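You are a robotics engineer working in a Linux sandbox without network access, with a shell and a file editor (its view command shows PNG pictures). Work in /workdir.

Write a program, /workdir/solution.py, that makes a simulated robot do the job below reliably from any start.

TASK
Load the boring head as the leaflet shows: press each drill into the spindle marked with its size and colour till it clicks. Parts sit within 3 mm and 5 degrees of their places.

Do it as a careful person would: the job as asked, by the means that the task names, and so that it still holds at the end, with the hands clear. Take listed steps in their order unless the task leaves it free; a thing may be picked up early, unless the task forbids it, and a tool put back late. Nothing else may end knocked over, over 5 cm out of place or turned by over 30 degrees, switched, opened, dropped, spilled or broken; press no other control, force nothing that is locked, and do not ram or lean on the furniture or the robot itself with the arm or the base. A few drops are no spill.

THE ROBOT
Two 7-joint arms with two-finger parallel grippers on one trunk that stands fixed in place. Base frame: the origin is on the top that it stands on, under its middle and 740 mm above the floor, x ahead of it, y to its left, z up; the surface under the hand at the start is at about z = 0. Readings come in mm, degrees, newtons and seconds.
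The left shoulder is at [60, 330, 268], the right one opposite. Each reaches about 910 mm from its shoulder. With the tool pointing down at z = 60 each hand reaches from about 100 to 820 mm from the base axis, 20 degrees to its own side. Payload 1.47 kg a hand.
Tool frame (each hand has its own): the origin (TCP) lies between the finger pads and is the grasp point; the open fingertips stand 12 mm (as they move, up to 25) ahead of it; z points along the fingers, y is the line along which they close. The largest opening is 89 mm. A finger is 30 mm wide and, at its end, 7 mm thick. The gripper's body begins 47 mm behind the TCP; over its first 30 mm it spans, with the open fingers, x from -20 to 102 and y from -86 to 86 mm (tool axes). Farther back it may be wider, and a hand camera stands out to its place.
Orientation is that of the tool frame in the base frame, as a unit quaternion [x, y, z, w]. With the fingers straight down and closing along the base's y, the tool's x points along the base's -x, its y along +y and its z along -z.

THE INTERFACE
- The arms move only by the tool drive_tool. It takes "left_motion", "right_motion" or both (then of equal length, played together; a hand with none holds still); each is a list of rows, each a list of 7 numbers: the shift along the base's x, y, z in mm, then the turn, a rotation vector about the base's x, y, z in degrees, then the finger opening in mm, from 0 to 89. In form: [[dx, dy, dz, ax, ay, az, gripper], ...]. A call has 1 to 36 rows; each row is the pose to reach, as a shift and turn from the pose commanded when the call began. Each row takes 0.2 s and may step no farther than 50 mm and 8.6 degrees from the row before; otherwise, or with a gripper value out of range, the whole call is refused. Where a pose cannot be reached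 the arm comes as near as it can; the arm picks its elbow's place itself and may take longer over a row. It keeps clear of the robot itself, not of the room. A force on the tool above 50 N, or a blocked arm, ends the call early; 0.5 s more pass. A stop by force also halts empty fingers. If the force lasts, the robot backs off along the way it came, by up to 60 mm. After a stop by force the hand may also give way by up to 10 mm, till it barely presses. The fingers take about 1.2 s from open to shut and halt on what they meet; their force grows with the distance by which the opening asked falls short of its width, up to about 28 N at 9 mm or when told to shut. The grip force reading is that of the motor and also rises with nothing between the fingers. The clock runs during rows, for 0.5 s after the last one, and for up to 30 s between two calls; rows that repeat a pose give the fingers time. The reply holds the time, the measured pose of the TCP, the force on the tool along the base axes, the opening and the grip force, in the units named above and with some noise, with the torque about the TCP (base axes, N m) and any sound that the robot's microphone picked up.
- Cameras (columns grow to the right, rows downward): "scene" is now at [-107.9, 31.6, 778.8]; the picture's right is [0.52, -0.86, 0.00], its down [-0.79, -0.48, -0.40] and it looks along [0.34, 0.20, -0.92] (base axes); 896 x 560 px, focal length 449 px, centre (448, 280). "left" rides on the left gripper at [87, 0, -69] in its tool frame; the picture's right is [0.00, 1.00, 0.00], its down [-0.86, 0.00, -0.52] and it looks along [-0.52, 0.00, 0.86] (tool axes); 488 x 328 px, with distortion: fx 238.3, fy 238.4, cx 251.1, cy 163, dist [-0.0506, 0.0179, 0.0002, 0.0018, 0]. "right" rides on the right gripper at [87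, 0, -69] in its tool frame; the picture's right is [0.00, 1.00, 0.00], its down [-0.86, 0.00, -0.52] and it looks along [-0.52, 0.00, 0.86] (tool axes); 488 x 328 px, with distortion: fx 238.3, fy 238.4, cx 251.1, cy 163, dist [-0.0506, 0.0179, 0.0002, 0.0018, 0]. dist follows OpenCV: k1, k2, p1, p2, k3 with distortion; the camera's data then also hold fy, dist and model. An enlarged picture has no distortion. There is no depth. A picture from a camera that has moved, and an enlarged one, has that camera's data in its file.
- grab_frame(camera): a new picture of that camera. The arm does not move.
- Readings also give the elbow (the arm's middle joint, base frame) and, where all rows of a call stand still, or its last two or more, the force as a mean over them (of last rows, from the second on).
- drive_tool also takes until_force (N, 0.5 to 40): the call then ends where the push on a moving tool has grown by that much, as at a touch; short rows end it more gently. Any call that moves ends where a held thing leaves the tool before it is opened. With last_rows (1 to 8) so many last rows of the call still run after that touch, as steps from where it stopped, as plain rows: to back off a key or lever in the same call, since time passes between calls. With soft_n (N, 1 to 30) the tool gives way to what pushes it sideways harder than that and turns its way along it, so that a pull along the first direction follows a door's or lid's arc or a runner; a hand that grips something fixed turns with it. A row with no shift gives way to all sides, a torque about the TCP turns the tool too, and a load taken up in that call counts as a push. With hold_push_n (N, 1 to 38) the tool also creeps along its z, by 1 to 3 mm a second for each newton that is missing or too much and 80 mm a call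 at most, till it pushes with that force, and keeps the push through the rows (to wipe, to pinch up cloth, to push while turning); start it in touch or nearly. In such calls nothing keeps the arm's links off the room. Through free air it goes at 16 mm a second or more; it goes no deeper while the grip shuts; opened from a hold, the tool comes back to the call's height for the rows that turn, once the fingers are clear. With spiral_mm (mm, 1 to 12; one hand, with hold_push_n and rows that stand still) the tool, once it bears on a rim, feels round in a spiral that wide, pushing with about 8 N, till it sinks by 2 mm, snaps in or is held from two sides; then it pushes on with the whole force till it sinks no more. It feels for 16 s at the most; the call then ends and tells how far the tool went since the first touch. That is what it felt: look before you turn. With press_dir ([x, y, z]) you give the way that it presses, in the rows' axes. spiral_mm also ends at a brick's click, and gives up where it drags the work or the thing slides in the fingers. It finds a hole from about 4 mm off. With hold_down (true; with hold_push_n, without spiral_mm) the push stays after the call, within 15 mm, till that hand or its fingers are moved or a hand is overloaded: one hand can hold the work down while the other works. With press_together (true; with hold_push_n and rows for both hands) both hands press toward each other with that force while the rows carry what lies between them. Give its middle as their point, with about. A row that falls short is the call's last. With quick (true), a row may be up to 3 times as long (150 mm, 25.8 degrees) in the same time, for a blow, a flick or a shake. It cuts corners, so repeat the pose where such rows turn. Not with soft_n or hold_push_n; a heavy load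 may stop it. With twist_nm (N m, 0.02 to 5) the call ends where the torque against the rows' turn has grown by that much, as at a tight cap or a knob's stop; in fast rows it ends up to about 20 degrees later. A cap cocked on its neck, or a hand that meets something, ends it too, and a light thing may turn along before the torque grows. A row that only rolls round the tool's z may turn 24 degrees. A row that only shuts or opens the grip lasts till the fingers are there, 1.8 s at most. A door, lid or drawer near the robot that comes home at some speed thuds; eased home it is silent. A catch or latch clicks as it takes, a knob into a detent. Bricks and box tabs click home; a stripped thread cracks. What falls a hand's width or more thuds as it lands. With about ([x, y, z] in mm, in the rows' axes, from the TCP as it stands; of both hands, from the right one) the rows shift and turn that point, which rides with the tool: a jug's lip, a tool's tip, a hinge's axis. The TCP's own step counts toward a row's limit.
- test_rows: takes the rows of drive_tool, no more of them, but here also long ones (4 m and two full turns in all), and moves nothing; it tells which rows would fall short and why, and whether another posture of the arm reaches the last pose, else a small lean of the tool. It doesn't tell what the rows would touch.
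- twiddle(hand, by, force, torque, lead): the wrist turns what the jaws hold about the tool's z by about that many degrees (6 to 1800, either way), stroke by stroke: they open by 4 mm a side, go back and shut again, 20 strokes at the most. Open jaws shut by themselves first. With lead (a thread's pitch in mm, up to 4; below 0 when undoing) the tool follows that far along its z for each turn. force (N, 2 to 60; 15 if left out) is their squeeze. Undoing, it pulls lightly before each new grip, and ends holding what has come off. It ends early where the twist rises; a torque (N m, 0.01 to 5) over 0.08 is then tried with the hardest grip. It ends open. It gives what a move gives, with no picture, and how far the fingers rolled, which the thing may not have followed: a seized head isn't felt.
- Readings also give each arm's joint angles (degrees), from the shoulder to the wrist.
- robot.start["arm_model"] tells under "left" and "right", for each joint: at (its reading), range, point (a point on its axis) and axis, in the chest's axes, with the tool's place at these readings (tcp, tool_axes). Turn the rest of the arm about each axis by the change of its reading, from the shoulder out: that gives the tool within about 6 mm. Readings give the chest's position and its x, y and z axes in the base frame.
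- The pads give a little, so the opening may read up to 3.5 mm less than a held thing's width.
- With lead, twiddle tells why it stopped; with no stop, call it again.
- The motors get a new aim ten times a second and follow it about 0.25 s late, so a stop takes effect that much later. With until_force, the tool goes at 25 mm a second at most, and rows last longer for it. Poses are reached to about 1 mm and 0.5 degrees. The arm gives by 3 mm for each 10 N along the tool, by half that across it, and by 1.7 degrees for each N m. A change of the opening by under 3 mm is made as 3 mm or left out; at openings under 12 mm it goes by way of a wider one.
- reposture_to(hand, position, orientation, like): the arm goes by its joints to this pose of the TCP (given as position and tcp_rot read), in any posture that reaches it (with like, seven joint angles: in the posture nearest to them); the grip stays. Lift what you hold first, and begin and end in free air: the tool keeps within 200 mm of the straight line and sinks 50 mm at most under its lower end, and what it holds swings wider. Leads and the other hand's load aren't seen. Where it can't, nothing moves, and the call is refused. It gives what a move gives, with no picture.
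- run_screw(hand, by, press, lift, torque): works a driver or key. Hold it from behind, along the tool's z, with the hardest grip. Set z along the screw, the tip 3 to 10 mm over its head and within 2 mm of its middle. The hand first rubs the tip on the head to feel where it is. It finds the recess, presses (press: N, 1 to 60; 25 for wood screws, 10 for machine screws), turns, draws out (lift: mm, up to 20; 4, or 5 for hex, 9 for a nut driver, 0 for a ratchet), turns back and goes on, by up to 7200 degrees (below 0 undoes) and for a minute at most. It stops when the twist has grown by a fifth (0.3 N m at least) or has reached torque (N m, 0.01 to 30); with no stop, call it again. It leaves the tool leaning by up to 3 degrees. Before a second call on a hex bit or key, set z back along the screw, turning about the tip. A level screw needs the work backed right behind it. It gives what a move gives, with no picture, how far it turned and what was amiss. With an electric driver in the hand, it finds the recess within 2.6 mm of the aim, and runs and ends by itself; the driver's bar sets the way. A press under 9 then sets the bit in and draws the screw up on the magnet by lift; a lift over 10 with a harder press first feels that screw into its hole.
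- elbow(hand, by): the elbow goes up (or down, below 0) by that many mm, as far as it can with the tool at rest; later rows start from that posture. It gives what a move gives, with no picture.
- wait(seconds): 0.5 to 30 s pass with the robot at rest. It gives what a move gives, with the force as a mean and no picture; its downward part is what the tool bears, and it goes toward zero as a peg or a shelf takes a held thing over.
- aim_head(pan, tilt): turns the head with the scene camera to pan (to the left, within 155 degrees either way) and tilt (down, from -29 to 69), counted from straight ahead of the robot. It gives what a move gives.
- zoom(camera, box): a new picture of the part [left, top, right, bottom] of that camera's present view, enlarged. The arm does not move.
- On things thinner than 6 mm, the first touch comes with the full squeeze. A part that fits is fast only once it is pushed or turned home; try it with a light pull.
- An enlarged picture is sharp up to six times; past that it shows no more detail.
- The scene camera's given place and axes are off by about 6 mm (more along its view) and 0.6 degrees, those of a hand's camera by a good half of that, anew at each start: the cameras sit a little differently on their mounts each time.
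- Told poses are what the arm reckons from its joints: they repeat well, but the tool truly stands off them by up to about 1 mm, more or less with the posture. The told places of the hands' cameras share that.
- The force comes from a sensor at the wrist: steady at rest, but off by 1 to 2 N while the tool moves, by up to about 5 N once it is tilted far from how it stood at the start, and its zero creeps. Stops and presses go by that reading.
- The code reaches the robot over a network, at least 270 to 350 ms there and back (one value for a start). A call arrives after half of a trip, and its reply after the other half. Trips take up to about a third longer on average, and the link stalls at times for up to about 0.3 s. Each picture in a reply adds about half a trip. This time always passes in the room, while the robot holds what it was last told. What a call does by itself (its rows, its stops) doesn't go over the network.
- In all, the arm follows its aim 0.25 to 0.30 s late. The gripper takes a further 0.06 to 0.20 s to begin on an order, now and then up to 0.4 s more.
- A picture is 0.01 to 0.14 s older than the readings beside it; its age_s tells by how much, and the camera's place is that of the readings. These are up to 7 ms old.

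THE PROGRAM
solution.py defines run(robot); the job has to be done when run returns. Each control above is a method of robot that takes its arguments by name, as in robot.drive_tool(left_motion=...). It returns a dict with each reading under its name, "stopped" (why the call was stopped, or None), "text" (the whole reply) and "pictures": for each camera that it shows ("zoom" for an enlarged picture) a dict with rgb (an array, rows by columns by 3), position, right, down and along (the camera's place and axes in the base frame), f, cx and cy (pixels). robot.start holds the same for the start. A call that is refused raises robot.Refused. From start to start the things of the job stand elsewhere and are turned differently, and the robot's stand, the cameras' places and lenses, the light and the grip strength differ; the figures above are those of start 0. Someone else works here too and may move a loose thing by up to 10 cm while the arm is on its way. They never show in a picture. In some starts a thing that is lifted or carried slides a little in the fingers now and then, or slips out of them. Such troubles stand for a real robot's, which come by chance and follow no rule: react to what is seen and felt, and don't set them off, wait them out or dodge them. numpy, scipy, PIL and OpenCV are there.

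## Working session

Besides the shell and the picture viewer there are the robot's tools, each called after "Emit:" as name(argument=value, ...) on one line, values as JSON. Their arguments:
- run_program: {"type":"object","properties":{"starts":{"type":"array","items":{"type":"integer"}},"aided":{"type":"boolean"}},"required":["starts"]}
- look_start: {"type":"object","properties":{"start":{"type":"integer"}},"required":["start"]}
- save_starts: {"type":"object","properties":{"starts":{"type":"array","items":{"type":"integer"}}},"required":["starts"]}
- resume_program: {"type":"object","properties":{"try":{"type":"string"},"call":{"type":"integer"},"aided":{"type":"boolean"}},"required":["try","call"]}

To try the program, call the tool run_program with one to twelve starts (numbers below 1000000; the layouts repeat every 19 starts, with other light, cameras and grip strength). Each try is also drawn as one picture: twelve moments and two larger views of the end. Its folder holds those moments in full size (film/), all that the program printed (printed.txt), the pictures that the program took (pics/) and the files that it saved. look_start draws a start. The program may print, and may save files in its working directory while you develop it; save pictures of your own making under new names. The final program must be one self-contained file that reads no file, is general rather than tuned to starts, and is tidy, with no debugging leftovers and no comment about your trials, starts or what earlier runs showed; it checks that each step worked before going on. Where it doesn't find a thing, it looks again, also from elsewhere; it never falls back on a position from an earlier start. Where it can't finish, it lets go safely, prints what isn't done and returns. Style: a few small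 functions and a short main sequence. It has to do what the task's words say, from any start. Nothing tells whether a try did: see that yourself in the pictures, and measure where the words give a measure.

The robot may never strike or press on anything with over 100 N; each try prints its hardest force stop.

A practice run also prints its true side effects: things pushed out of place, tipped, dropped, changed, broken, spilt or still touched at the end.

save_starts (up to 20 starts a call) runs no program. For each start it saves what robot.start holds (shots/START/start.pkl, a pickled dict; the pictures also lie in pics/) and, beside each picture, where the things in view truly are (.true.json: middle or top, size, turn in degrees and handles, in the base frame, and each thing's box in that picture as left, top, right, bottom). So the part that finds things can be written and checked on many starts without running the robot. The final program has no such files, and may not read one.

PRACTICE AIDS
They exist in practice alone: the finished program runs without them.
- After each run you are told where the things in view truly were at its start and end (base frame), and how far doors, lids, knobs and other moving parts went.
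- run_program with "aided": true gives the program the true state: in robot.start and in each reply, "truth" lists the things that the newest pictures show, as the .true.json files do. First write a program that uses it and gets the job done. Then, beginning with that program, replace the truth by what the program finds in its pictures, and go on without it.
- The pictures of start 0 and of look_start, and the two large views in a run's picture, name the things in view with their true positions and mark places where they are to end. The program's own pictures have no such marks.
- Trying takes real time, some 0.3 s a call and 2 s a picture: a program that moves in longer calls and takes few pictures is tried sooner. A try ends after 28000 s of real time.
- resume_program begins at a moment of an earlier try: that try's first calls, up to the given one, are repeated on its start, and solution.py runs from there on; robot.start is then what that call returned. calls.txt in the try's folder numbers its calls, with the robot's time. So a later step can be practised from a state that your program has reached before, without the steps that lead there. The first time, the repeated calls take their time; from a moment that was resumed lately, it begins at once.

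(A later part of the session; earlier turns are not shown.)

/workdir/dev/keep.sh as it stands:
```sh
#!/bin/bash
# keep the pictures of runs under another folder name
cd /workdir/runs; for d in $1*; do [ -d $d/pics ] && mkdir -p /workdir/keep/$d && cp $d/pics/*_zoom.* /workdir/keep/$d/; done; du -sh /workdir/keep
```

Emit:
run_program(starts=[203,213,215,216,217,218,219,220,221,222,223,224], aided=false)

```text
start 203: the program ran to its end; ended at 1320 s after 570 calls; force stops 0; side effects: none; picture: runs/035_start203/film.png
truly, at the start (base frame, mm): thick drill middle [142.0, -125.0, 55.0], turned -90.0 degrees; thin drill middle [142.0, -225.0, 47.0], turned 125.0 degrees; thin drill middle [252.0, -127.0, 10.0], turned 58.0 degrees; thin drill middle [115.0, -31.0, 10.0], turned 167.0 degrees; thick drill middle [197.0, -100.0, 55.0], turned -90.0 degrees; cam borer middle [186.0, -290.0, 10.0], turned -24.0 degrees; hinge borer middle [35.0, -179.0, 13.0], turned 32.0 degrees; boring head leaflet middle [482.0, 26.0, 133.0], turned -87.0 degrees; torch middle [440.0, -430.0, 22.0], turned -110.0 degrees; collet box middle [560.0, -510.0, 20.0], turned -97.0 degrees; chuck box middle [560.0, -360.0, 25.0], turned -86.0 degrees; drill block middle [170.0, -150.0, 15.0], turned -90.0 degrees
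truly, at the end (base frame, mm): thick drill middle [170.0, 108.0, 114.0], turned 76.0 degrees; thin drill middle [170.0, 204.0, 106.0], turned -99.0 degrees; thin drill middle [170.0, 172.0, 106.0], turned -22.0 degrees; thin drill middle [170.0, 140.0, 106.0], turned -12.0 degrees; thick drill middle [170.0, 236.0, 114.0], turned 58.0 degrees; cam borer middle [170.0, 76.0, 109.0], turned 11.0 degrees; hinge borer middle [170.0, 44.0, 111.0], turned -89.0 degrees; folding rule middle [400.0, 520.0, 17.0], turned -78.0 degrees; torch middle [444.0, -430.0, 22.0], turned -104.0 degrees; stop pin box middle [560.0, 380.0, 23.0], turned -95.0 degrees; chuck box middle [560.0, -360.0, 25.0], turned -86.0 degrees; steel parts dish middle [530.0, 560.0, 21.0], turned -90.0 degrees; collet box middle [560.0, -510.0, 20.0], turned -97.0 degrees; drill block middle [170.0, -150.0, 15.0], turned -90.0 degrees
Spindle 1: the black 8 mm drill slipped out of the left hand.
Spindle 1: the black 8 mm drill slipped out of the left hand.
Spindle 5: the right hand was stopped on its way.
Spindle 2: the red 5 mm drill slipped out of the right hand.
Spindle 3: the black 5 mm drill slipped out of the right hand.
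All seven drills are home.

start 213: the program ran to its end; ended at 873 s after 384 calls; force stops 0; side effects: none; picture: runs/035_start213/film.png
truly, at the start (base frame, mm): thick drill middle [204.0, -37.0, 55.0], turned -95.0 degrees; thin drill middle [301.0, -21.0, 10.0], turned 92.0 degrees; thin drill middle [416.0, 64.0, 10.0], turned 167.0 degrees; thin drill middle [345.0, 67.0, 10.0], turned -180.0 degrees; thick drill middle [261.0, -17.0, 55.0], turned -95.0 degrees; cam borer middle [265.0, 101.0, 12.0], turned -119.0 degrees; hinge borer middle [148.0, -180.0, 13.0], turned 70.0 degrees; boring head leaflet middle [626.0, 109.0, 133.0], turned -96.0 degrees; drill block middle [230.0, -65.0, 15.0], turned -95.0 degrees; torch middle [590.0, -330.0, 22.0], turned -110.0 degrees; chuck box middle [710.0, -260.0, 25.0], turned -86.0 degrees
truly, at the end (base frame, mm): thick drill middle [320.0, 208.0, 114.0], turned -97.0 degrees; thin drill middle [320.0, 240.0, 106.0], turned -29.0 degrees; thin drill middle [320.0, 272.0, 106.0], turned 1.0 degrees; thin drill middle [320.0, 304.0, 106.0], turned -11.0 degrees; thick drill middle [320.0, 336.0, 114.0], turned -65.0 degrees; cam borer middle [320.0, 176.0, 109.0], turned 54.0 degrees; hinge borer middle [320.0, 144.0, 111.0], turned -90.0 degrees; torch middle [590.0, -330.0, 22.0], turned -110.0 degrees; folding rule middle [550.0, 620.0, 17.0], turned -78.0 degrees
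All seven drills are home.

start 215: the program ran to its end; ended at 953 s after 427 calls; force stops 0; side effects: none; picture: runs/035_start215/film.png
truly, at the start (base frame, mm): thick drill middle [221.0, -141.0, 55.0], turned -88.0 degrees; thin drill middle [225.0, -328.0, 10.0], turned -48.0 degrees; thin drill middle [131.0, -27.0, 10.0], turned -123.0 degrees; thin drill middle [252.0, 6.0, 18.0], turned -15.0 degrees; thick drill middle [275.0, -114.0, 55.0], turned -88.0 degrees; cam borer middle [336.0, -176.0, 10.0], turned 18.0 degrees; hinge borer middle [285.0, -280.0, 13.0], turned 104.0 degrees; boring head leaflet middle [533.0, 94.0, 133.0], turned -88.0 degrees; torch middle [490.0, -430.0, 22.0], turned -110.0 degrees; chuck box middle [610.0, -360.0, 25.0], turned -86.0 degrees; drill block middle [249.0, -165.0, 15.0], turned -88.0 degrees; collet box middle [610.0, -510.0, 20.0], turned -97.0 degrees
truly, at the end (base frame, mm): thick drill middle [220.0, 108.0, 114.0], turned -86.0 degrees; thin drill middle [220.0, 204.0, 106.0], turned -12.0 degrees; thin drill middle [220.0, 172.0, 106.0], turned -12.0 degrees; thin drill middle [220.0, 139.0, 106.0], turned 0.0 degrees; thick drill middle [220.0, 236.0, 114.0], turned -57.0 degrees; cam borer middle [220.0, 75.0, 109.0], turned -11.0 degrees; hinge borer middle [220.0, 44.0, 111.0], turned -100.0 degrees; folding rule middle [450.0, 520.0, 17.0], turned -78.0 degrees; torch middle [490.0, -430.0, 22.0], turned -110.0 degrees; drill block middle [249.0, -165.0, 15.0], turned -88.0 degrees; steel parts dish middle [580.0, 560.0, 21.0], turned -90.0 degrees; chuck box middle [610.0, -360.0, 25.0], turned -86.0 degrees; stop pin box middle [610.0, 380.0, 23.0], turned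 -95.0 degrees
Spindle 7: the black 35 mm borer is not where it was expected.
All seven drills are home.

start 216: the program ran to its end; ended at 869 s after 393 calls; force stops 0; side effects: none; picture: runs/035_start216/film.png
truly, at the start (base frame, mm): thick drill middle [192.0, 25.0, 55.0], turned -90.0 degrees; thin drill middle [315.0, 66.0, 10.0], turned -7.0 degrees; thin drill middle [106.0, 6.0, 10.0], turned -56.0 degrees; thin drill middle [104.0, -84.0, 10.0], turned -4.0 degrees; thick drill middle [247.0, 50.0, 55.0], turned -90.0 degrees; cam borer middle [297.0, -134.0, 10.0], turned -128.0 degrees; hinge borer middle [292.0, -14.0, 13.0], turned 14.0 degrees; boring head leaflet middle [503.0, 131.0, 133.0], turned -88.0 degrees; drill block middle [220.0, 0.0, 15.0], turned -90.0 degrees; stop pin box middle [610.0, 530.0, 23.0], turned -95.0 degrees; folding rule middle [450.0, 670.0, 17.0], turned -78.0 degrees
truly, at the end (base frame, mm): thick drill middle [220.0, 258.0, 114.0], turned -60.0 degrees; thin drill middle [220.0, 354.0, 106.0], turned -4.0 degrees; thin drill middle [220.0, 322.0, 106.0], turned 34.0 degrees; thin drill middle [220.0, 290.0, 106.0], turned -1.0 degrees; thick drill middle [220.0, 386.0, 114.0], turned -60.0 degrees; cam borer middle [220.0, 226.0, 109.0], turned -11.0 degrees; hinge borer middle [220.0, 194.0, 111.0], turned -64.0 degrees; torch middle [490.0, -280.0, 22.0], turned -110.0 degrees; folding rule middle [450.0, 670.0, 17.0], turned -78.0 degrees; boring head leaflet middle [503.0, 131.0, 133.0], turned -88.0 degrees
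Spindle 3: the right hand got no proper hold of the black 5 mm drill.
All seven drills are home.

start 217: the program ran to its end; ended at 986 s after 439 calls; force stops 0; side effects: none; picture: runs/035_start217/film.png
truly, at the start (base frame, mm): thick drill middle [292.0, -125.0, 55.0], turned -90.0 degrees; thin drill middle [195.0, -188.0, 10.0], turned -175.0 degrees; thin drill middle [197.0, -80.0, 10.0], turned -35.0 degrees; thin drill middle [329.0, -35.0, 10.0], turned -97.0 degrees; thick drill middle [347.0, -100.0, 55.0], turned -90.0 degrees; cam borer middle [240.0, -138.0, 10.0], turned 133.0 degrees; hinge borer middle [392.0, -82.0, 13.0], turned 164.0 degrees; boring head leaflet middle [581.0, -42.0, 133.0], turned -83.0 degrees; drill block middle [320.0, -150.0, 15.0], turned -90.0 degrees
truly, at the end (base frame, mm): thick drill middle [320.0, 108.0, 114.0], turned -90.0 degrees; thin drill middle [320.0, 204.0, 106.0], turned 11.0 degrees; thin drill middle [320.0, 172.0, 106.0], turned -1.0 degrees; thin drill middle [320.0, 140.0, 106.0], turned -79.0 degrees; thick drill middle [320.0, 236.0, 114.0], turned -90.0 degrees; cam borer middle [320.0, 76.0, 109.0], turned -25.0 degrees; hinge borer middle [320.0, 43.0, 111.0], turned -116.0 degrees; folding rule middle [550.0, 520.0, 17.0], turned -78.0 degrees; drill block middle [320.0, -150.0, 15.0], turned -90.0 degrees; torch middle [590.0, -430.0, 22.0], turned -110.0 degrees
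Spindle 2: the right hand was stopped on its way.
Spindle 7: the black 35 mm borer slipped out of the right hand.
All seven drills are home.

start 218: the program ran to its end; ended at 950 s after 417 calls; force stops 0; side effects: none; picture: runs/035_start218/film.png
truly, at the start (base frame, mm): thick drill middle [128.0, -65.0, 55.0], turned -81.0 degrees; thin drill middle [248.0, -35.0, 10.0], turned 46.0 degrees; thin drill middle [230.0, -81.0, 10.0], turned 88.0 degrees; thin drill middle [237.0, 14.0, 10.0], turned -40.0 degrees; thick drill middle [178.0, -32.0, 55.0], turned -81.0 degrees; cam borer middle [261.0, -122.0, 10.0], turned 113.0 degrees; hinge borer middle [131.0, 35.0, 13.0], turned -90.0 degrees; boring head leaflet middle [452.0, 106.0, 133.0], turned -101.0 degrees; drill block middle [159.0, -86.0, 15.0], turned -81.0 degrees; torch middle [540.0, -380.0, 22.0], turned -110.0 degrees
truly, at the end (base frame, mm): thick drill middle [270.0, 158.0, 114.0], turned -80.0 degrees; thin drill middle [270.0, 254.0, 106.0], turned -33.0 degrees; thin drill middle [270.0, 222.0, 106.0], turned -55.0 degrees; thin drill middle [270.0, 190.0, 106.0], turned -54.0 degrees; thick drill middle [270.0, 286.0, 114.0], turned -81.0 degrees; cam borer middle [270.0, 126.0, 109.0], turned 2.0 degrees; hinge borer middle [270.0, 93.0, 111.0], turned -114.0 degrees; torch middle [540.0, -380.0, 22.0], turned -110.0 degrees; folding rule middle [500.0, 570.0, 17.0], turned -78.0 degrees; boring head leaflet middle [452.0, 106.0, 133.0], turned -101.0 degrees
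Spindle 3: the right hand got no proper hold of the black 5 mm drill.
All seven drills are home.

start 219: the program ran to its end; ended at 799 s after 370 calls; force stops 0; side effects: none; picture: runs/035_start219/film.png
truly, at the start (base frame, mm): thick drill middle [202.0, -84.0, 55.0], turned -80.0 degrees; thin drill middle [437.0, -69.0, 10.0], turned -32.0 degrees; thin drill middle [296.0, -87.0, 10.0], turned -76.0 degrees; thin drill middle [416.0, -243.0, 10.0], turned -126.0 degrees; thick drill middle [251.0, -49.0, 55.0], turned -80.0 degrees; cam borer middle [354.0, -303.0, 10.0], turned 45.0 degrees; hinge borer middle [169.0, -231.0, 13.0], turned -119.0 degrees; boring head leaflet middle [623.0, 27.0, 133.0], turned -87.0 degrees; drill block middle [233.0, -103.0, 15.0], turned -80.0 degrees; torch middle [590.0, -430.0, 22.0], turned -110.0 degrees; chuck box middle [710.0, -360.0, 25.0], turned -86.0 degrees
truly, at the end (base frame, mm): thick drill middle [320.0, 108.0, 114.0], turned -79.0 degrees; thin drill middle [320.0, 140.0, 106.0], turned 10.0 degrees; thin drill middle [320.0, 172.0, 106.0], turned -54.0 degrees; thin drill middle [320.0, 204.0, 106.0], turned 7.0 degrees; thick drill middle [320.0, 236.0, 114.0], turned -79.0 degrees; cam borer middle [320.0, 76.0, 109.0], turned -9.0 degrees; hinge borer middle [320.0, 43.0, 111.0], turned -116.0 degrees; folding rule middle [550.0, 520.0, 17.0], turned -78.0 degrees; torch middle [590.0, -430.0, 22.0], turned -110.0 degrees
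All seven drills are home.

start 220: the program ran to its end; ended at 899 s after 391 calls; force stops 0; side effects: none; picture: runs/035_start220/film.png
truly, at the start (base frame, mm): thick drill middle [192.0, -25.0, 55.0], turned -90.0 degrees; thin drill middle [172.0, 68.0, 10.0], turned -67.0 degrees; thin drill middle [257.0, 65.0, 10.0], turned -109.0 degrees; thin drill middle [119.0, 13.0, 10.0], turned -54.0 degrees; thick drill middle [248.0, 0.0, 55.0], turned -90.0 degrees; cam borer middle [336.0, -40.0, 10.0], turned 164.0 degrees; hinge borer middle [309.0, -142.0, 13.0], turned -7.0 degrees; boring head leaflet middle [492.0, 131.0, 133.0], turned -96.0 degrees; drill block middle [220.0, -50.0, 15.0], turned -90.0 degrees; torch middle [490.0, -330.0, 22.0], turned -110.0 degrees; chuck box middle [610.0, -260.0, 25.0], turned -86.0 degrees; stop pin box middle [610.0, 480.0, 23.0], turned -95.0 degrees
truly, at the end (base frame, mm): thick drill middle [220.0, 336.0, 114.0], turned -60.0 degrees; thin drill middle [220.0, 240.0, 106.0], turned -78.0 degrees; thin drill middle [220.0, 272.0, 106.0], turned -7.0 degrees; thin drill middle [220.0, 304.0, 106.0], turned -91.0 degrees; thick drill middle [220.0, 208.0, 114.0], turned -90.0 degrees; cam borer middle [220.0, 176.0, 109.0], turned -11.0 degrees; hinge borer middle [220.0, 144.0, 111.0], turned -90.0 degrees; torch middle [490.0, -330.0, 22.0], turned -110.0 degrees; folding rule middle [450.0, 620.0, 17.0], turned -78.0 degrees; boring head leaflet middle [492.0, 131.0, 133.0], turned -96.0 degrees; stop pin box middle [610.0, 480.0, 23.0], turned -95.0 degrees; collet box middle [610.0, -410.0, 20.0], turned -97.0 degrees
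Spindle 2: the red 5 mm drill is not where it was expected.
All seven drills are home.

start 221: the program ran to its end; ended at 793 s after 347 calls; force stops 0; side effects: none; picture: runs/035_start221/film.png
truly, at the start (base frame, mm): thick drill middle [203.0, -113.0, 55.0], turned -113.0 degrees; thin drill middle [317.0, -139.0, 10.0], turned -45.0 degrees; thin drill middle [318.0, -316.0, 10.0], turned -33.0 degrees; thin drill middle [177.0, -33.0, 10.0], turned 32.0 degrees; thick drill middle [263.0, -112.0, 55.0], turned -113.0 degrees; cam borer middle [121.0, -51.0, 10.0], turned 138.0 degrees; hinge borer middle [85.0, -110.0, 13.0], turned 36.0 degrees; boring head leaflet middle [538.0, 74.0, 133.0], turned -69.0 degrees; torch middle [590.0, -430.0, 22.0], turned -110.0 degrees; drill block middle [218.0, -147.0, 15.0], turned -113.0 degrees; chuck box middle [710.0, -360.0, 25.0], turned -86.0 degrees
truly, at the end (base frame, mm): thick drill middle [320.0, 107.0, 114.0], turned -113.0 degrees; thin drill middle [320.0, 204.0, 106.0], turned 0.0 degrees; thin drill middle [320.0, 172.0, 106.0], turned -1.0 degrees; thin drill middle [320.0, 140.0, 106.0], turned -12.0 degrees; thick drill middle [320.0, 236.0, 114.0], turned -82.0 degrees; cam borer middle [320.0, 76.0, 109.0], turned 12.0 degrees; hinge borer middle [320.0, 44.0, 111.0], turned -92.0 degrees; folding rule middle [550.0, 520.0, 17.0], turned -78.0 degrees; torch middle [590.0, -430.0, 22.0], turned -110.0 degrees; drill block middle [218.0, -147.0, 15.0], turned -113.0 degrees
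All seven drills are home.

start 222: the program ran to its end; ended at 1088 s after 463 calls; force stops 0; side effects: none; picture: runs/035_start222/film.png
truly, at the start (base frame, mm): thick drill middle [142.0, -125.0, 55.0], turned -90.0 degrees; thin drill middle [142.0, -225.0, 47.0], turned 125.0 degrees; thin drill middle [252.0, -127.0, 10.0], turned 58.0 degrees; thin drill middle [115.0, -31.0, 10.0], turned 167.0 degrees; thick drill middle [197.0, -100.0, 55.0], turned -90.0 degrees; cam borer middle [186.0, -290.0, 10.0], turned -24.0 degrees; hinge borer middle [35.0, -179.0, 13.0], turned 32.0 degrees; boring head leaflet middle [482.0, 26.0, 133.0], turned -87.0 degrees; torch middle [440.0, -430.0, 22.0], turned -110.0 degrees; chuck box middle [560.0, -360.0, 25.0], turned -86.0 degrees; drill block middle [170.0, -150.0, 15.0], turned -90.0 degrees; collet box middle [560.0, -510.0, 20.0], turned -97.0 degrees
truly, at the end (base frame, mm): thick drill middle [170.0, 108.0, 114.0], turned -90.0 degrees; thin drill middle [170.0, 204.0, 106.0], turned -53.0 degrees; thin drill middle [170.0, 172.0, 106.0], turned -176.0 degrees; thin drill middle [170.0, 140.0, 106.0], turned -14.0 degrees; thick drill middle [170.0, 236.0, 114.0], turned 122.0 degrees; cam borer middle [170.0, 76.0, 109.0], turned 11.0 degrees; hinge borer middle [170.0, 43.0, 111.0], turned -91.0 degrees; folding rule middle [400.0, 520.0, 17.0], turned -78.0 degrees; torch middle [440.0, -430.0, 22.0], turned -110.0 degrees; stop pin box middle [560.0, 380.0, 23.0], turned -95.0 degrees; chuck box middle [560.0, -360.0, 25.0], turned -86.0 degrees; steel parts dish middle [530.0, 560.0, 21.0], turned -90.0 degrees; collet box middle [560.0, -510.0, 20.0],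 turned -97.0 degrees; drill block middle [170.0, -150.0, 15.0], turned -90.0 degrees
Spindle 4: the red 5 mm drill slipped out of the right hand.
Spindle 7: the right hand was stopped on its way.
All seven drills are home.

start 223: the program ran to its end; ended at 1085 s after 493 calls; force stops 0; side effects: none; picture: runs/035_start223/film.png
truly, at the start (base frame, mm): thick drill middle [180.0, -37.0, 55.0], turned -96.0 degrees; thin drill middle [322.0, -212.0, 10.0], turned 45.0 degrees; thin drill middle [141.0, -21.0, 10.0], turned -88.0 degrees; thin drill middle [298.0, -4.0, 10.0], turned 142.0 degrees; thick drill middle [237.0, -17.0, 55.0], turned -96.0 degrees; cam borer middle [121.0, -140.0, 10.0], turned 165.0 degrees; hinge borer middle [102.0, -183.0, 13.0], turned 2.0 degrees; boring head leaflet middle [495.0, 128.0, 133.0], turned -95.0 degrees; torch middle [490.0, -380.0, 22.0], turned -110.0 degrees; chuck box middle [610.0, -310.0, 25.0], turned -86.0 degrees; drill block middle [205.0, -64.0, 15.0], turned -96.0 degrees; collet box middle [610.0, -460.0, 20.0], turned -97.0 degrees
truly, at the end (base frame, mm): thick drill middle [220.0, 286.0, 114.0], turned -65.0 degrees; thin drill middle [220.0, 254.0, 106.0], turned -10.0 degrees; thin drill middle [220.0, 222.0, 106.0], turned -102.0 degrees; thin drill middle [220.0, 190.0, 106.0], turned -4.0 degrees; thick drill middle [220.0, 158.0, 114.0], turned -99.0 degrees; cam borer middle [220.0, 126.0, 109.0], turned -11.0 degrees; hinge borer middle [220.0, 93.0, 111.0], turned -92.0 degrees; torch middle [490.0, -380.0, 22.0], turned -110.0 degrees; folding rule middle [450.0, 570.0, 17.0], turned -78.0 degrees; boring head leaflet middle [495.0, 128.0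, 133.0], turned -95.0 degrees; stop pin box middle [610.0, 430.0, 23.0], turned -95.0 degrees; collet box middle [610.0, -460.0, 20.0], turned -97.0 degrees
Spindle 2: the red 5 mm drill slipped out of the right hand.
Spindle 4: the right hand got no proper hold of the red 5 mm drill.
Spindle 3: the black 5 mm drill slipped out of the right hand.
All seven drills are home.

start 224: the program ran to its end; ended at 777 s after 345 calls; force stops 0; side effects: none; picture: runs/035_start224/film.png
truly, at the start (base frame, mm): thick drill middle [212.0, 109.0, 55.0], turned -86.0 degrees; thin drill middle [114.0, 70.0, 10.0], turned 64.0 degrees; thin drill middle [315.0, -8.0, 10.0], turned -106.0 degrees; thin drill middle [313.0, 102.0, 10.0], turned -106.0 degrees; thick drill middle [265.0, 137.0, 55.0], turned -86.0 degrees; cam borer middle [326.0, 55.0, 10.0], turned -52.0 degrees; hinge borer middle [117.0, -46.0, 13.0], turned -173.0 degrees; boring head leaflet middle [510.0, 250.0, 133.0], turned -96.0 degrees; drill block middle [241.0, 86.0, 15.0], turned -86.0 degrees; stop pin box middle [610.0, 580.0, 23.0], turned -95.0 degrees; chuck box middle [610.0, -160.0, 25.0], turned -86.0 degrees; torch middle [490.0, -230.0, 22.0], turned -110.0 degrees
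truly, at the end (base frame, mm): thick drill middle [220.0, 308.0, 114.0], turned -57.0 degrees; thin drill middle [220.0, 404.0, 106.0], turned 0.0 degrees; thin drill middle [220.0, 372.0, 106.0], turned -1.0 degrees; thin drill middle [220.0, 340.0, 106.0], turned 34.0 degrees; thick drill middle [220.0, 436.0, 114.0], turned -86.0 degrees; cam borer middle [220.0, 276.0, 109.0], turned -11.0 degrees; hinge borer middle [221.0, 244.0, 111.0], turned -90.0 degrees; boring head leaflet middle [510.0, 250.0, 133.0], turned -96.0 degrees; torch middle [490.0, -230.0, 22.0], turned -110.0 degrees; small roller middle [270.0, -730.0, 24.0], turned -90.0 degrees; paint brush middle [460.0, -650.0, 8.0], turned -98.0 degrees; duct tape middle [590.0, -570.0, 24.0], turned -90.0 degrees; folding rule middle [450.0, 720.0, 17.0], turned -78.0 degrees
All seven drills are home.
```

```bash
cd /workdir/dev; ./keep.sh 035
```

```text
221M	/workdir/keep
```

```bash
cd /workdir/dev && ls; for s in 203 217 222; do echo "== $s"; cat /workdir/runs/035_start$s/printed.txt | head -40; done
```

```text
a0.out
a1.out
a_geom.py
b_shapes.py
base.py
c_vision.py
cal.py
cal2.pkl
cal2.py
cal3.py
chk.py
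d_arm.py
ds.py
e100.py
e101.py
e102.py
e103.py
e104.py
e99.py
e_bench.py
ed.py
exp.py
f_task.py
gr.py
keep.sh
lg
lib.py
lib28.py
m0.png
m1.out
m1.png
m2.png
m3.png
mc.out
mc.py
mc0.out
mc1.out
mk.sh
mock.py
model.txt
mont.py
old19
old23
old24
old27
old28
old31
old35
pairs.pkl
prep.py
rd.py
s.png
sheet.py
t1.py
t10.py
t11.py
t12.py
t13.py
t14.py
t15.py
t16.pkl
t16.py
t17.py
t18.py
t19.py
t2.py
t20.py
t3.pkl
t3.py
t4.py
t40.py
t41.py
t42.py
t43.pkl
t43.py
t44.py
t45.py
t46.py
t47.py
t48.py
t49.py
t5.py
t50.py
t51.py
t52.py
t6.py
t7.py
t8.py
t9.py
tu.py
vis.py
z_debug.py
z_resume.py
z_stress.py
== 203
Spindle 1: the black 8 mm drill slipped out of the left hand.
Spindle 1: the black 8 mm drill slipped out of the left hand.
Spindle 5: the right hand was stopped on its way.
Spindle 2: the red 5 mm drill slipped out of the right hand.
Spindle 3: the black 5 mm drill slipped out of the right hand.
All seven drills are home.
== 217
Spindle 2: the right hand was stopped on its way.
Spindle 7: the black 35 mm borer slipped out of the right hand.
All seven drills are home.
== 222
Spindle 4: the red 5 mm drill slipped out of the right hand.
Spindle 7: the right hand was stopped on its way.
All seven drills are home.
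```

```bash
cd /workdir/dev && cat mk.sh && ./mk.sh final && python chk.py ../solution.py | grep -v 'unused local'; grep -n -i -E 'DEBUG|log\(|trace\(|snap\(|_Robot|start [0-9]|trial|open\(|imwrite|pickle' ../solution.py; wc ../solution.py
```

```text
#!/bin/bash
cd /workdir/dev; cat [a-f]_*.py > lib.py
if [ "$1" = debug ]; then cat lib.py z_debug.py > ../solution.py; fi
if [ "$1" = final ]; then grep -v '# DEBUG' lib.py > ../solution.py; fi
unused globals {'run'}
lines 1396 longest 110
 1396  7950 65665 ../solution.py
```

```bash
cd /workdir; sed -n 1,520p solution.py
```

```text
"""Load the boring head: press each drill into its spindle, in the leaflet's order.

Things are found by fitting their outlines to the edges in pictures. A lying drill is
lifted by its shank with the right hand and handed to the left one, which takes it from
the tip's side and presses it home. Units are mm, degrees and newtons; a pose is a 4 x 4
matrix in the base frame.
"""
import re
from collections import Counter, namedtuple
from dataclasses import dataclass
from functools import lru_cache
from itertools import chain, product

import cv2
import numpy as np
from numpy.linalg import inv, norm
from scipy.ndimage import map_coordinates
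from scipy.optimize import least_squares
from scipy.spatial import cKDTree
from scipy.spatial.transform import Rotation

X, Y, Z = np.eye(3)
BASE = np.eye(4)


class Setback(Exception):
    """A step did not work; it may work after a new look."""


# ---------------------------------------------------------------- poses and solids

Solid = namedtuple("Solid", "pose half is_round")


def unit(vectors):
    return vectors / (norm(vectors, axis=-1, keepdims=True) + 1e-12)


def shift(x=0.0, y=0.0, z=0.0):
    pose = np.eye(4)
    pose[:3, 3] = x, y, z
    return pose


def turn(axis, degrees=1.0):
    pose = np.eye(4)
    pose[:3, :3] = cv2.Rodrigues(np.radians(degrees) * np.asarray(axis, float))[0]
    return pose


def frame(origin, z, x):
    """The pose at origin with that z axis, and its x axis as near to x as can be."""
    z = unit(np.asarray(z, float))
    y = unit(np.cross(z, x))
    pose = shift(*origin)
    pose[:3, :3] = np.column_stack([np.cross(y, z), y, z])
    return pose


def heading(degrees):
    return turn(Z, degrees)[:3, 0]


def place(pose):
    return pose[:3, 3]


def axis(pose):
    return pose[:3, 2]


def apply(pose, points):
    return np.asarray(points, float) @ pose[:3, :3].T + place(pose)


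def step_between(start, goal):
    """The shift and the rotation vector, in base axes, that lead from start to goal."""
    rotation = Rotation.from_matrix(goal[:3, :3] @ start[:3, :3].T)
    return np.r_[place(goal) - place(start), rotation.as_rotvec(degrees=True)]


def apart(a, b):
    return norm(place(a) - place(b))


def repeats(pose, earlier, within):
    """How many of the earlier poses are about the same as this one."""
    return sum(norm(step_between(pose, other)) < within for other in earlier)


def box(pose, xs, ys, zs, is_round=False):
    spans = np.array([xs, ys, zs], float)
    return Solid(pose @ shift(*spans.mean(1)), np.ptp(spans, axis=1) / 2, is_round)


def rod(pose, radius, low, high):
    return box(pose, (-radius, radius), (-radius, radius), (low, high), True)


def distances(points, solids):
    """How far each point is from the nearest solid; below zero inside one."""
    nearest = np.full(len(points), 1000.0)
    for solid in solids:
        local = (points - place(solid.pose)) @ solid.pose[:3, :3]
        beyond = np.abs(local) - solid.half
        if solid.is_round:
            beyond = np.c_[np.hypot(local[:, 0], local[:, 1]) - solid.half[0], beyond[:, 2]]
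        gap = norm(np.maximum(beyond, 0), axis=1) + np.minimum(beyond.max(1), 0)
        nearest = np.minimum(nearest, gap)
    return nearest


def hidden(eye, points, solids):
    """Which points have a solid between them and the eye."""
    covered = np.zeros(len(points), bool)
    for solid in solids:
        origin = apply(inv(solid.pose), eye)
        rays = (points - eye) @ solid.pose[:3, :3] + 1e-9
        walls = np.stack([(side * solid.half - origin) / rays for side in (-1, 1)])
        enter, leave = walls.min(0).max(1), walls.max(0).min(1)
        covered |= (enter < leave) & (enter > 0) & (enter < 1)
    return covered


def skin(solids, spacing):
    """Points all over the faces of the solids' boxes."""
    points = []
    for solid in solids:
        ticks = [np.linspace(-1, 1, int(np.ceil(2 * half / spacing)) + 1) for half in solid.half]
        grid = np.array(list(product(*ticks)))
        points.append(apply(solid.pose, grid[np.abs(grid).max(1) == 1] * solid.half))
    return np.vstack(points)


# ---------------------------------------------------------------- the shapes of things

RED, BLACK, WOOD, WHITE = range(4)  # what lies on the inner side of an edge

# A drill's frame has its origin in the middle of the collar and z toward the tip.
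SHANK_END, COLLAR, SHANK_RADIUS, COLLAR_RADIUS = -28.0, 10.0, 5.0, 10.0
BAND = (-5.0, 4.0)
Kind = namedtuple("Kind", "name colour stem stem_end cutter paint_end tip resting_pitch")
THICK = Kind("black 8 mm drill", BLACK, 3.5, 50.0, 4.0, 52.5, 57.0, 0)
THIN_RED = Kind("red 5 mm drill", RED, 2.15, 36.0, 2.5, 37.0, 41.0, 0)
THIN_BLACK = Kind("black 5 mm drill", BLACK, 2.15, 36.0, 2.5, 37.0, 41.0, 0)
CAM = Kind("red 15 mm borer", RED, 5.0, 36.0, 7.5, 46.0, 47.0, -4)
HINGE = Kind("black 35 mm borer", BLACK, 4.7, 40.0, 17.5, 50.0, 51.0, 8)

# The leaflet's steps: a spindle, counted from the left, and the drill that its mark asks for.
LEAFLET = ((0, THICK), (4, THICK), (1, THIN_RED), (3, THIN_RED), (2, THIN_BLACK), (5, CAM),
           (6, HINGE))
SPINDLES = np.array([[0, 96 - 32 * number, 90] for number in range(7)], float)
CATCH = 5.5  # how far above its seat a drill rests till it is pressed home
BLOCK_HOLES = np.array([[27.5 if n % 2 else -27.5, 75 - 25 * n, 30] for n in range(7)])
LEAFLET_LEAN = 27
WORK_AREA = ((-80, 620), (-620, 620))

TABLE = box(BASE, (-2000, 2000), (-2000, 2000), (-200, 0))
TRUNK = [rod(BASE, 48, 0, 85), box(BASE, (-110, 74), (-29, 29), (80, 106)),
         box(shift(z=95) @ turn(Y, -11), (-20, 20), (-20, 20), (0, 600)),
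         rod(shift(60, 330), 64, 0, 130), rod(shift(60, -330), 64, 0, 130),
         rod(shift(60, 330), 67, 130, 335), rod(shift(60, -330), 67, 130, 335)]


def head_solids(pose):
    bolts = [rod(pose @ shift(x, y), 5.5, 8, 12) for x in (-38, 38) for y in (-138, 138)]
    return bolts + [box(pose, (-50, 50), (-150, 150), (0, 8)),
                    box(pose, (-28, 28), (-120, 120), (0, 68)),
                    box(pose, (28, 54), (-16, 16), (0, 55)),
                    box(pose, (-12, 12), (-108, 108), (0, 90))]


def block_solids(pose):
    return [box(pose, (-52, 52), (-100, 100), (0, 30))]


def leaflet_solids(pose):
    return [box(pose @ turn(Y, LEAFLET_LEAN), (-7, 175), (-220, 220), (0, 320))]


def drill_solids(kind, pose):
    return [rod(pose, SHANK_RADIUS, SHANK_END, 0), rod(pose, COLLAR_RADIUS, -COLLAR, COLLAR),
            rod(pose, kind.stem, 0, kind.stem_end), rod(pose, kind.cutter, kind.stem_end, kind.tip)]


def fingertips(opening):
    """How far the fingertips stand ahead of the TCP; they swing on 55 mm links."""
    return np.sqrt(55 ** 2 - (opening / 2 - 9) ** 2) - 29.9


def finger_solids(pose, opening):
    tip, face = fingertips(opening), opening / 2
    parts = ((15.5, 0, 7, tip - 40, tip), (10, 7, 14.3, tip - 40, tip - 7),
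             (15, 3, 30, tip - 53, tip - 37), (15, 3, 47, tip - 75, tip - 52))
    return [box(pose, (-width, width), (side * (face + inner), side * (face + outer)), zs)
            for side in (-1, 1) for width, inner, outer, *zs in parts]


def palm_solids(pose):
    """The gripper's body, its plug and its camera."""
    return [box(pose, (-24, 32), (-53, 53), (-80, -47)), box(pose, (-38, 38), (-55, 55), (-200, -80)),
            box(pose, (-56, -38), (-20, 20), (-122, -78)), box(pose, (38, 110), (-16, 16), (-125, -62))]


@lru_cache(None)
def hand_points(opening, spacing):
    """Points all over the hand, in the tool's frame; spacing holds for the fingers' ends."""
    parts = finger_solids(BASE, opening) + palm_solids(BASE)
    return np.vstack([skin([part], spacing if place(part.pose)[2] > -13 else 16) for part in parts])


# An outline has one row for each point of an edge: its place, the edge's direction, the
# direction out of the face that it bounds, and that face's colour.

def straight(start, end, outward, colour, count):
    start, end = np.array(start, float), np.array(end, float)
    return np.array([[*point, *unit(end - start), *outward, colour]
                     for point in np.linspace(start, end, count)])


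def arc(centre, radius, angles, colour, outward=None):
    rays = np.c_[np.cos(angles), np.sin(angles), 0 * angles]
    return np.c_[centre + radius * rays, np.cross(Z, rays),
                 rays if outward is None else 0 * rays + outward, np.full(len(rays), colour)]


def circle(centre, radius, colour, count):
    return arc(centre, radius, np.linspace(0, 2 * np.pi, count, endpoint=False), colour)


def moved(pose, outline):
    rotation = pose[:3, :3].T
    return np.c_[apply(pose, outline[:, :3]), outline[:, 3:6] @ rotation,
                 outline[:, 6:9] @ rotation, outline[:, 9]]


def head_outline(eye):
    """The base plate, and each spindle's ring and mark in the colour of its drill."""
    parts = [straight([-46, 150 * side, 8], [46, 150 * side, 8], side * Y, BLACK, 10) for side in (-1, 1)]
    side = np.sign(eye[0])
    parts.append(straight([50 * side, -145, 2], [50 * side, 145, 2], side * X, BLACK, 16))
    for number, kind in LEAFLET:
        y = SPINDLES[number, 1]
        near = np.arctan2(eye[1] - y, eye[0]) + np.linspace(-1.3, 1.3, 5)
        parts.append(arc([0, y, 69], 13, near, kind.colour))
        if eye[0] < -0.3 * eye[2]:
            parts.append(moved(frame([-28.5, y, 48], -X, Z), circle(0, 11, kind.colour, 4)))
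    return np.vstack(parts)


def bore_outline(eye):
    return np.vstack([circle(top - 2.5 * Z, 5.2, BLACK, 20) for top in SPINDLES])


def block_outline(eye):
    sides = []
    for outward, depth, width in ((X, 52, 95), (-X, 52, 95), (Y, 100, 47), (-Y, 100, 47)):
        middle = outward * depth + Z * (0 if eye @ outward > depth else 30)
        across = np.cross(Z, outward) * width
        sides.append(straight(middle - across, middle + across, outward, WOOD, width // 4))
    return np.vstack(sides + [circle(hole, 5.5, BLACK, 8) for hole in BLOCK_HOLES])


def leaflet_outline(eye):
    sides = [straight([0, 210 * side, 8], [0, 210 * side, 290], side * Y, WHITE, 12) for side in (-1, 1)]
    ends = [straight([0, -200, z], [0, 200, z], way * Z, WHITE, 16) for z, way in ((0, -1), (297, 1))]
    return moved(turn(Y, LEAFLET_LEAN), np.vstack(sides + ends))


def flanks(eye, radius, low, high, colour, count):
    """The two lines that bound a cylinder round the z axis, as seen from the eye."""
    facing = np.degrees(np.arctan2(eye[1], eye[0]))
    spread = np.degrees(np.arccos(min(1, radius / norm(eye[:2]))))
    return np.vstack([straight(out * radius + low * Z, out * radius + high * Z, out, colour, count)
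                      for out in (heading(facing - spread), heading(facing + spread))])


def drill_outline(kind, eye):
    """The edges of the painted parts that the drill's own wider parts leave in view."""
    front = np.arctan2(eye[1], eye[0]) + np.linspace(-1.1, 1.1, 11)
    slant = eye[2] / (norm(eye[:2]) + 1)
    low = COLLAR + 2 + max(0, -slant) * np.sqrt(COLLAR_RADIUS ** 2 - kind.stem ** 2)
    high = kind.stem_end - 1.5 - max(0, slant) * np.sqrt(kind.cutter ** 2 - kind.stem ** 2)
    parts = [arc(BAND[0] * Z, COLLAR_RADIUS, front, kind.colour, -Z),
             arc(BAND[1] * Z, COLLAR_RADIUS, front, kind.colour, Z),
             flanks(eye, COLLAR_RADIUS, BAND[0] + 1.5, BAND[1] - 1.5, kind.colour, 5),
             flanks(eye, kind.stem, min(low, high), high, kind.colour, 11)]
    if kind is not HINGE:
        return np.vstack(parts + [arc(kind.paint_end * Z, 0.85 * kind.stem, front, kind.colour, Z)])
    if eye[2] - kind.tip > 0.5 * norm(eye[:2]):
        return np.vstack(parts + [circle(49.5 * Z, 9.5, kind.colour, 19)])
    for z, way, angles in ((kind.stem_end + 1, -1, np.delete(front, [4, 5, 6])), (kind.paint_end, 1, front)):
        face_shows = way * eye[2] > way * z
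        parts.append(arc(z * Z, 0.83 * kind.cutter, angles + np.pi * face_shows, kind.colour, way * Z))
    return np.vstack(parts)


def stem_and_shank(kind):
    """Outline rows whose inner side lies on the painted stem and whose outer side on the bare shank."""
    return np.array([[0, 0, 0, *X, *(-reach * Z), kind.colour] for reach in np.linspace(7, 12, 12)])


def finger_outline(eye):
    """The wide open fingers, in the tool's frame, as the hand's own camera sees them."""
    edges = [straight([-15.05, 44.55, -20], [-15.05, 44.55, 6], -X, BLACK, 16),
             straight([-11, 44.55, 10.2], [11, 44.55, 10.2], Z, BLACK, 16),
             straight([15.6, 47.5, 9], [15.6, 50.5, 9], Z, BLACK, 8),
             straight([15.6, 51.45, -4], [15.6, 51.45, 7], Y, BLACK, 8),
             straight([7.7, 58.25, -22], [7.7, 58.25, -1], Y, BLACK, 16)]
    return np.vstack([moved(np.diag([1, side, 1, 1]), np.vstack(edges)) for side in (-1, 1)])


# ---------------------------------------------------------------- seeing

def camera_pose(picture):
    return frame(picture["position"], picture["along"], picture["right"])


class View:
    """An enlarged picture, its camera's corrected pose and the robot's parts that are in the way."""

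    def __init__(self, picture, correction, blockers):
        self.pose = camera_pose(picture) @ correction
        self.focal = picture["f"]
        self.centre = np.array([picture["cx"], picture["cy"]]) - 0.5
        self.blockers = blockers
        smooth = cv2.GaussianBlur(picture["rgb"].astype(np.float32), (0, 0), 0.7)
        (red, green, blue), light = np.moveaxis(smooth, 2, 0), smooth.max(2)
        self.layers = np.stack([red - 2 * green + blue, -light, 2 * (green - blue), light])
        self.size = np.array(light.shape[::-1])

    def project(self, points):
        local = (points - place(self.pose)) @ self.pose[:3, :3]
        return self.centre + self.focal * local[..., :2] / np.maximum(local[..., 2:], 1)

    def frames(self, points):
        pixels = self.project(points)
        return np.all((pixels > 3) & (pixels < self.size - 4), axis=1)

    def shows(self, points, solids=()):
        return self.frames(points) & ~hidden(place(self.pose), points, [*self.blockers, *solids])

    def read(self, colours, points):
        pixels = np.clip(np.rint(self.project(points)), 0, self.size - 1).astype(int)
        return self.layers[colours, pixels[..., 1], pixels[..., 0]]

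    def contrast(self, outline, origins, gap):
        """How well the outline, set at each of the origins, parts its colours from the rest."""
        points, out = origins[:, None] + outline[:, :3], outline[:, 6:9] * gap
        colours = outline[:, 9].astype(int)
        drop = self.read(colours, points - out) - self.read(colours, points + out)
        return np.tanh(drop / (0.25 * self.layers[WHITE, ::8, ::8].mean())).mean(1)

    def edges(self, outline, reach):
        """For each outline point: the nearest strong edge's pixel, its normal (mm a pixel), its strength."""
        points, colours = outline[:, :3], outline[:, 9:]
        pixels = self.project(points)
        normals = unit(self.project(points + outline[:, 3:6]) - pixels)[:, ::-1] * [1, -1]
        outward = self.project(points + outline[:, 6:9]) - pixels
        normals *= np.where(np.sum(normals * outward, 1, keepdims=True) < 0, -1, 1)
        scale = self.focal / max(20, np.mean((points - place(self.pose)) @ axis(self.pose)))
        span = max(reach * scale, 1.5)
        offsets = np.arange(-int(4 * span) - 6, int(4 * span) + 7) / 4
        columns, rows = np.moveaxis(pixels[:, None] + normals[:, None] * offsets[:, None], 2, 0)
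        profile = map_coordinates(self.layers, [colours + 0 * rows, rows, columns], order=1, mode="nearest")
        light = map_coordinates(self.layers[WHITE], [rows, columns], order=1, mode="nearest")
        drop = profile[:, :-12] - profile[:, 12:] + profile[:, 4:-8] - profile[:, 8:-4]
        drop /= light.mean(1, keepdims=True) + 15
        best = np.argmax(drop * (1 - 0.5 * (offsets[6:-6] / span) ** 2), axis=1)
        strength = np.clip((drop[np.arange(len(best)), best] - 0.08) / 0.2, 0, 1)
        return pixels + normals * offsets[6 + best, None], normals / scale, strength


def match(shape, pose, view, solids, reach):
    """The shape's points that the view shows (in its own frame) with their edges, and their share."""
    outline = shape(apply(inv(pose), place(view.pose)))
    shown = view.shows(apply(pose, outline[:, :3]), solids)
    pixels, normals, strength = view.edges(moved(pose, outline), reach)
    return outline[shown, :3], pixels[shown], normals[shown], strength[shown], shown.mean()


def fit(shape, guess, views, spread, reaches, solids=()):
    """The pose near the guess at which the shape's outline lies best on the pictures' edges.

    spread tells how far the guess may be off along and about each of its own axes.
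    """
    def posed(change):
        change = change * spread
        return guess @ shift(*change[:3]) @ turn(change[3:])

    def misfit(change, matches, slack):
        pose, errors = posed(change), [change * min(1, 0.6 / slack)]
        for view, (points, pixels, normals, strength, _) in zip(views, matches):
            off = np.sum((view.project(apply(pose, points)) - pixels) * normals, 1) / slack
            errors.append(strength * np.sign(off) * np.sqrt(np.log1p(off ** 2)))
        return np.concatenate(errors)

    change = np.zeros(6)
    for reach in reaches:
        matches = [match(shape, posed(change), view, solids, reach) for view in views]
        change = least_squares(misfit, change, args=(matches, reach / 3), method="lm", ftol=1e-3).x
    return posed(change)


def support(shape, pose, view, solids, slack):
    """The share of the outline in view that lies on an edge, and the share that is in view."""
    points, pixels, normals, strength, share = match(shape, pose, view, solids, 1.5 * slack)
    off = np.sum((view.project(apply(pose, points)) - pixels) * normals, 1)
    return np.sum(strength * (np.abs(off) < slack)) / max(1, len(off)), share


def search(shape, view, origins, turns, gap, count=1):
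    """The few best poses, well apart, of all that the origins and the turns make up."""
    if len(origins) == 0:
        return []
    toward_eye = place(view.pose) - origins.mean(0)
    scores = np.array([view.contrast(moved(turned, shape(toward_eye @ turned[:3, :3])), origins, gap)
                       for turned in turns])
    found = []
    for _ in range(count):
        way, spot = np.unravel_index(np.argmax(scores), scores.shape)
        if scores[way, spot] < 0.25:
            break
        found.append(shift(*origins[spot]) @ turns[way])
        scores[:, norm(origins - origins[spot], axis=1) < 8 * gap] = 0
    return found


def grid(xs, ys, spacing):
    return np.array(list(product(np.arange(*xs, spacing), np.arange(*ys, spacing), [0.0])))


def find_standing(shape, view, yaws, spacing, gap):
    """The pose of a large thing that stands on the table, or None."""
    origins = grid((50, 700), (-450, 550), spacing)
    origins = origins[view.frames(origins)]
    for guess in search(shape, view, origins, [turn(Z, yaw) for yaw in yaws], gap):
        pose = fit(shape, guess, [view], [10, 10, 5, 0, 0, 5], (2 * gap, gap, 4, 3))
        if support(shape, pose, view, [], 3)[0] > 0.5:
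            return pose
    return None


@dataclass(eq=False)
class Drill:
    kind: Kind
    pose: np.ndarray
    score: float = 0.0

    @property
    def stance(self):
        """1 if it stands tip up, -1 if it stands on its head, 0 if it lies."""
        return int(axis(self.pose)[2] / 0.9)

    def solids(self):
        return drill_solids(self.kind, self.pose)

    def outline(self, eye):
        return drill_outline(self.kind, eye)

    def features(self, eye):
        return np.vstack([self.outline(eye), stem_and_shank(self.kind)])

    def is_right_way_round(self, views):
        rows = moved(self.pose, stem_and_shank(self.kind))
        return sum(view.contrast(rows, np.zeros((1, 3)), 2)[0] for view in views) > 0

    def spine(self):
        return apply(self.pose, np.outer(np.linspace(SHANK_END, self.kind.tip, 12), Z))

    def matches(self, other):
        return self.kind is other.kind and norm(self.spine() - other.spine(), axis=1).max() < 8

    def clashes(self, other):
        return apart(self.pose, other.pose) < 17 or distances(self.spine()[1:-1], other.solids()).min() < 0

    def likeness(self, views, solids, slack):
        """From 0 to about 1: how well the views bear out that the drill is there."""
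        found, shown = np.array([support(self.outline, self.pose, view, solids, slack) for view in views]).T
        best = 0.88 if self.kind is HINGE else 1  # its head is not quite round
        return found @ shown / max(shown.sum(), 0.6 * len(views)) / best


def lying(pitch, step):
    """The turns of a drill that lies at that pitch, pointing all round in such steps."""
    return [frame([0, 0, 0], heading(yaw), Z) @ turn(Y, pitch) for yaw in range(0, 360, step)]


def resting_height(kind, turned):
    """How high the collar's middle is when a drill, turned so, touches the table."""
    return -skin(drill_solids(kind, turned), 20)[:, 2].min()


def drill_guesses(kinds, view, spots, holes, solids):
    """Rough places of drills that rest at some of the spots or stand in the holes."""
    spots = np.vstack([spots + (level + 10.5) * Z for level in (0, 8, 30, 68, 90)])
    spots = spots[np.abs(distances(spots, [TABLE, *solids]) - 9) < 5]
    spots = spots[view.shows(spots + COLLAR_RADIUS * Z, solids)]
    bands = {colour: spots[view.contrast(circle(9 * Z, 4.5, colour, 8), spots, 3) > 0.25]
             for colour in (RED, BLACK)}
    bores = (holes[:, None] + grid((-4.5, 5), (-4.5, 5), 1.5) + COLLAR * Z).reshape(-1, 3)
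    for kind in kinds:
        model = Drill(kind, BASE)
        ways = [(model.features, bands[kind.colour], lying(kind.resting_pitch, 8)),
                (model.outline, bores[view.shows(bores)], [BASE])]
        if kind is HINGE:
            ways.append((model.outline, spots + kind.stem_end * Z, [turn(X, 180)]))
        for shape, origins, turns in ways:
            for pose in search(shape, view, origins, turns, 2, count=6):
                yield Drill(kind, pose)


def leaning_guesses(kinds, view, spots, solids):
    """Rough places of drills that have one end on the table and lean on one of the solids."""
    for kind, pitch in product(kinds, (-60, -48, -35, -20, 25, 40, 55)):
        turns = lying(pitch, 12)
        origins = spots + resting_height(kind, turns[0]) * Z
        origins = origins[np.abs(distances(origins, solids) - 21) < 14]
        origins = origins[view.shows(origins + COLLAR_RADIUS * Z, solids)]
        origins = origins[view.contrast(circle(0, 10, kind.colour, 12), origins, 5) > 0.1]
```

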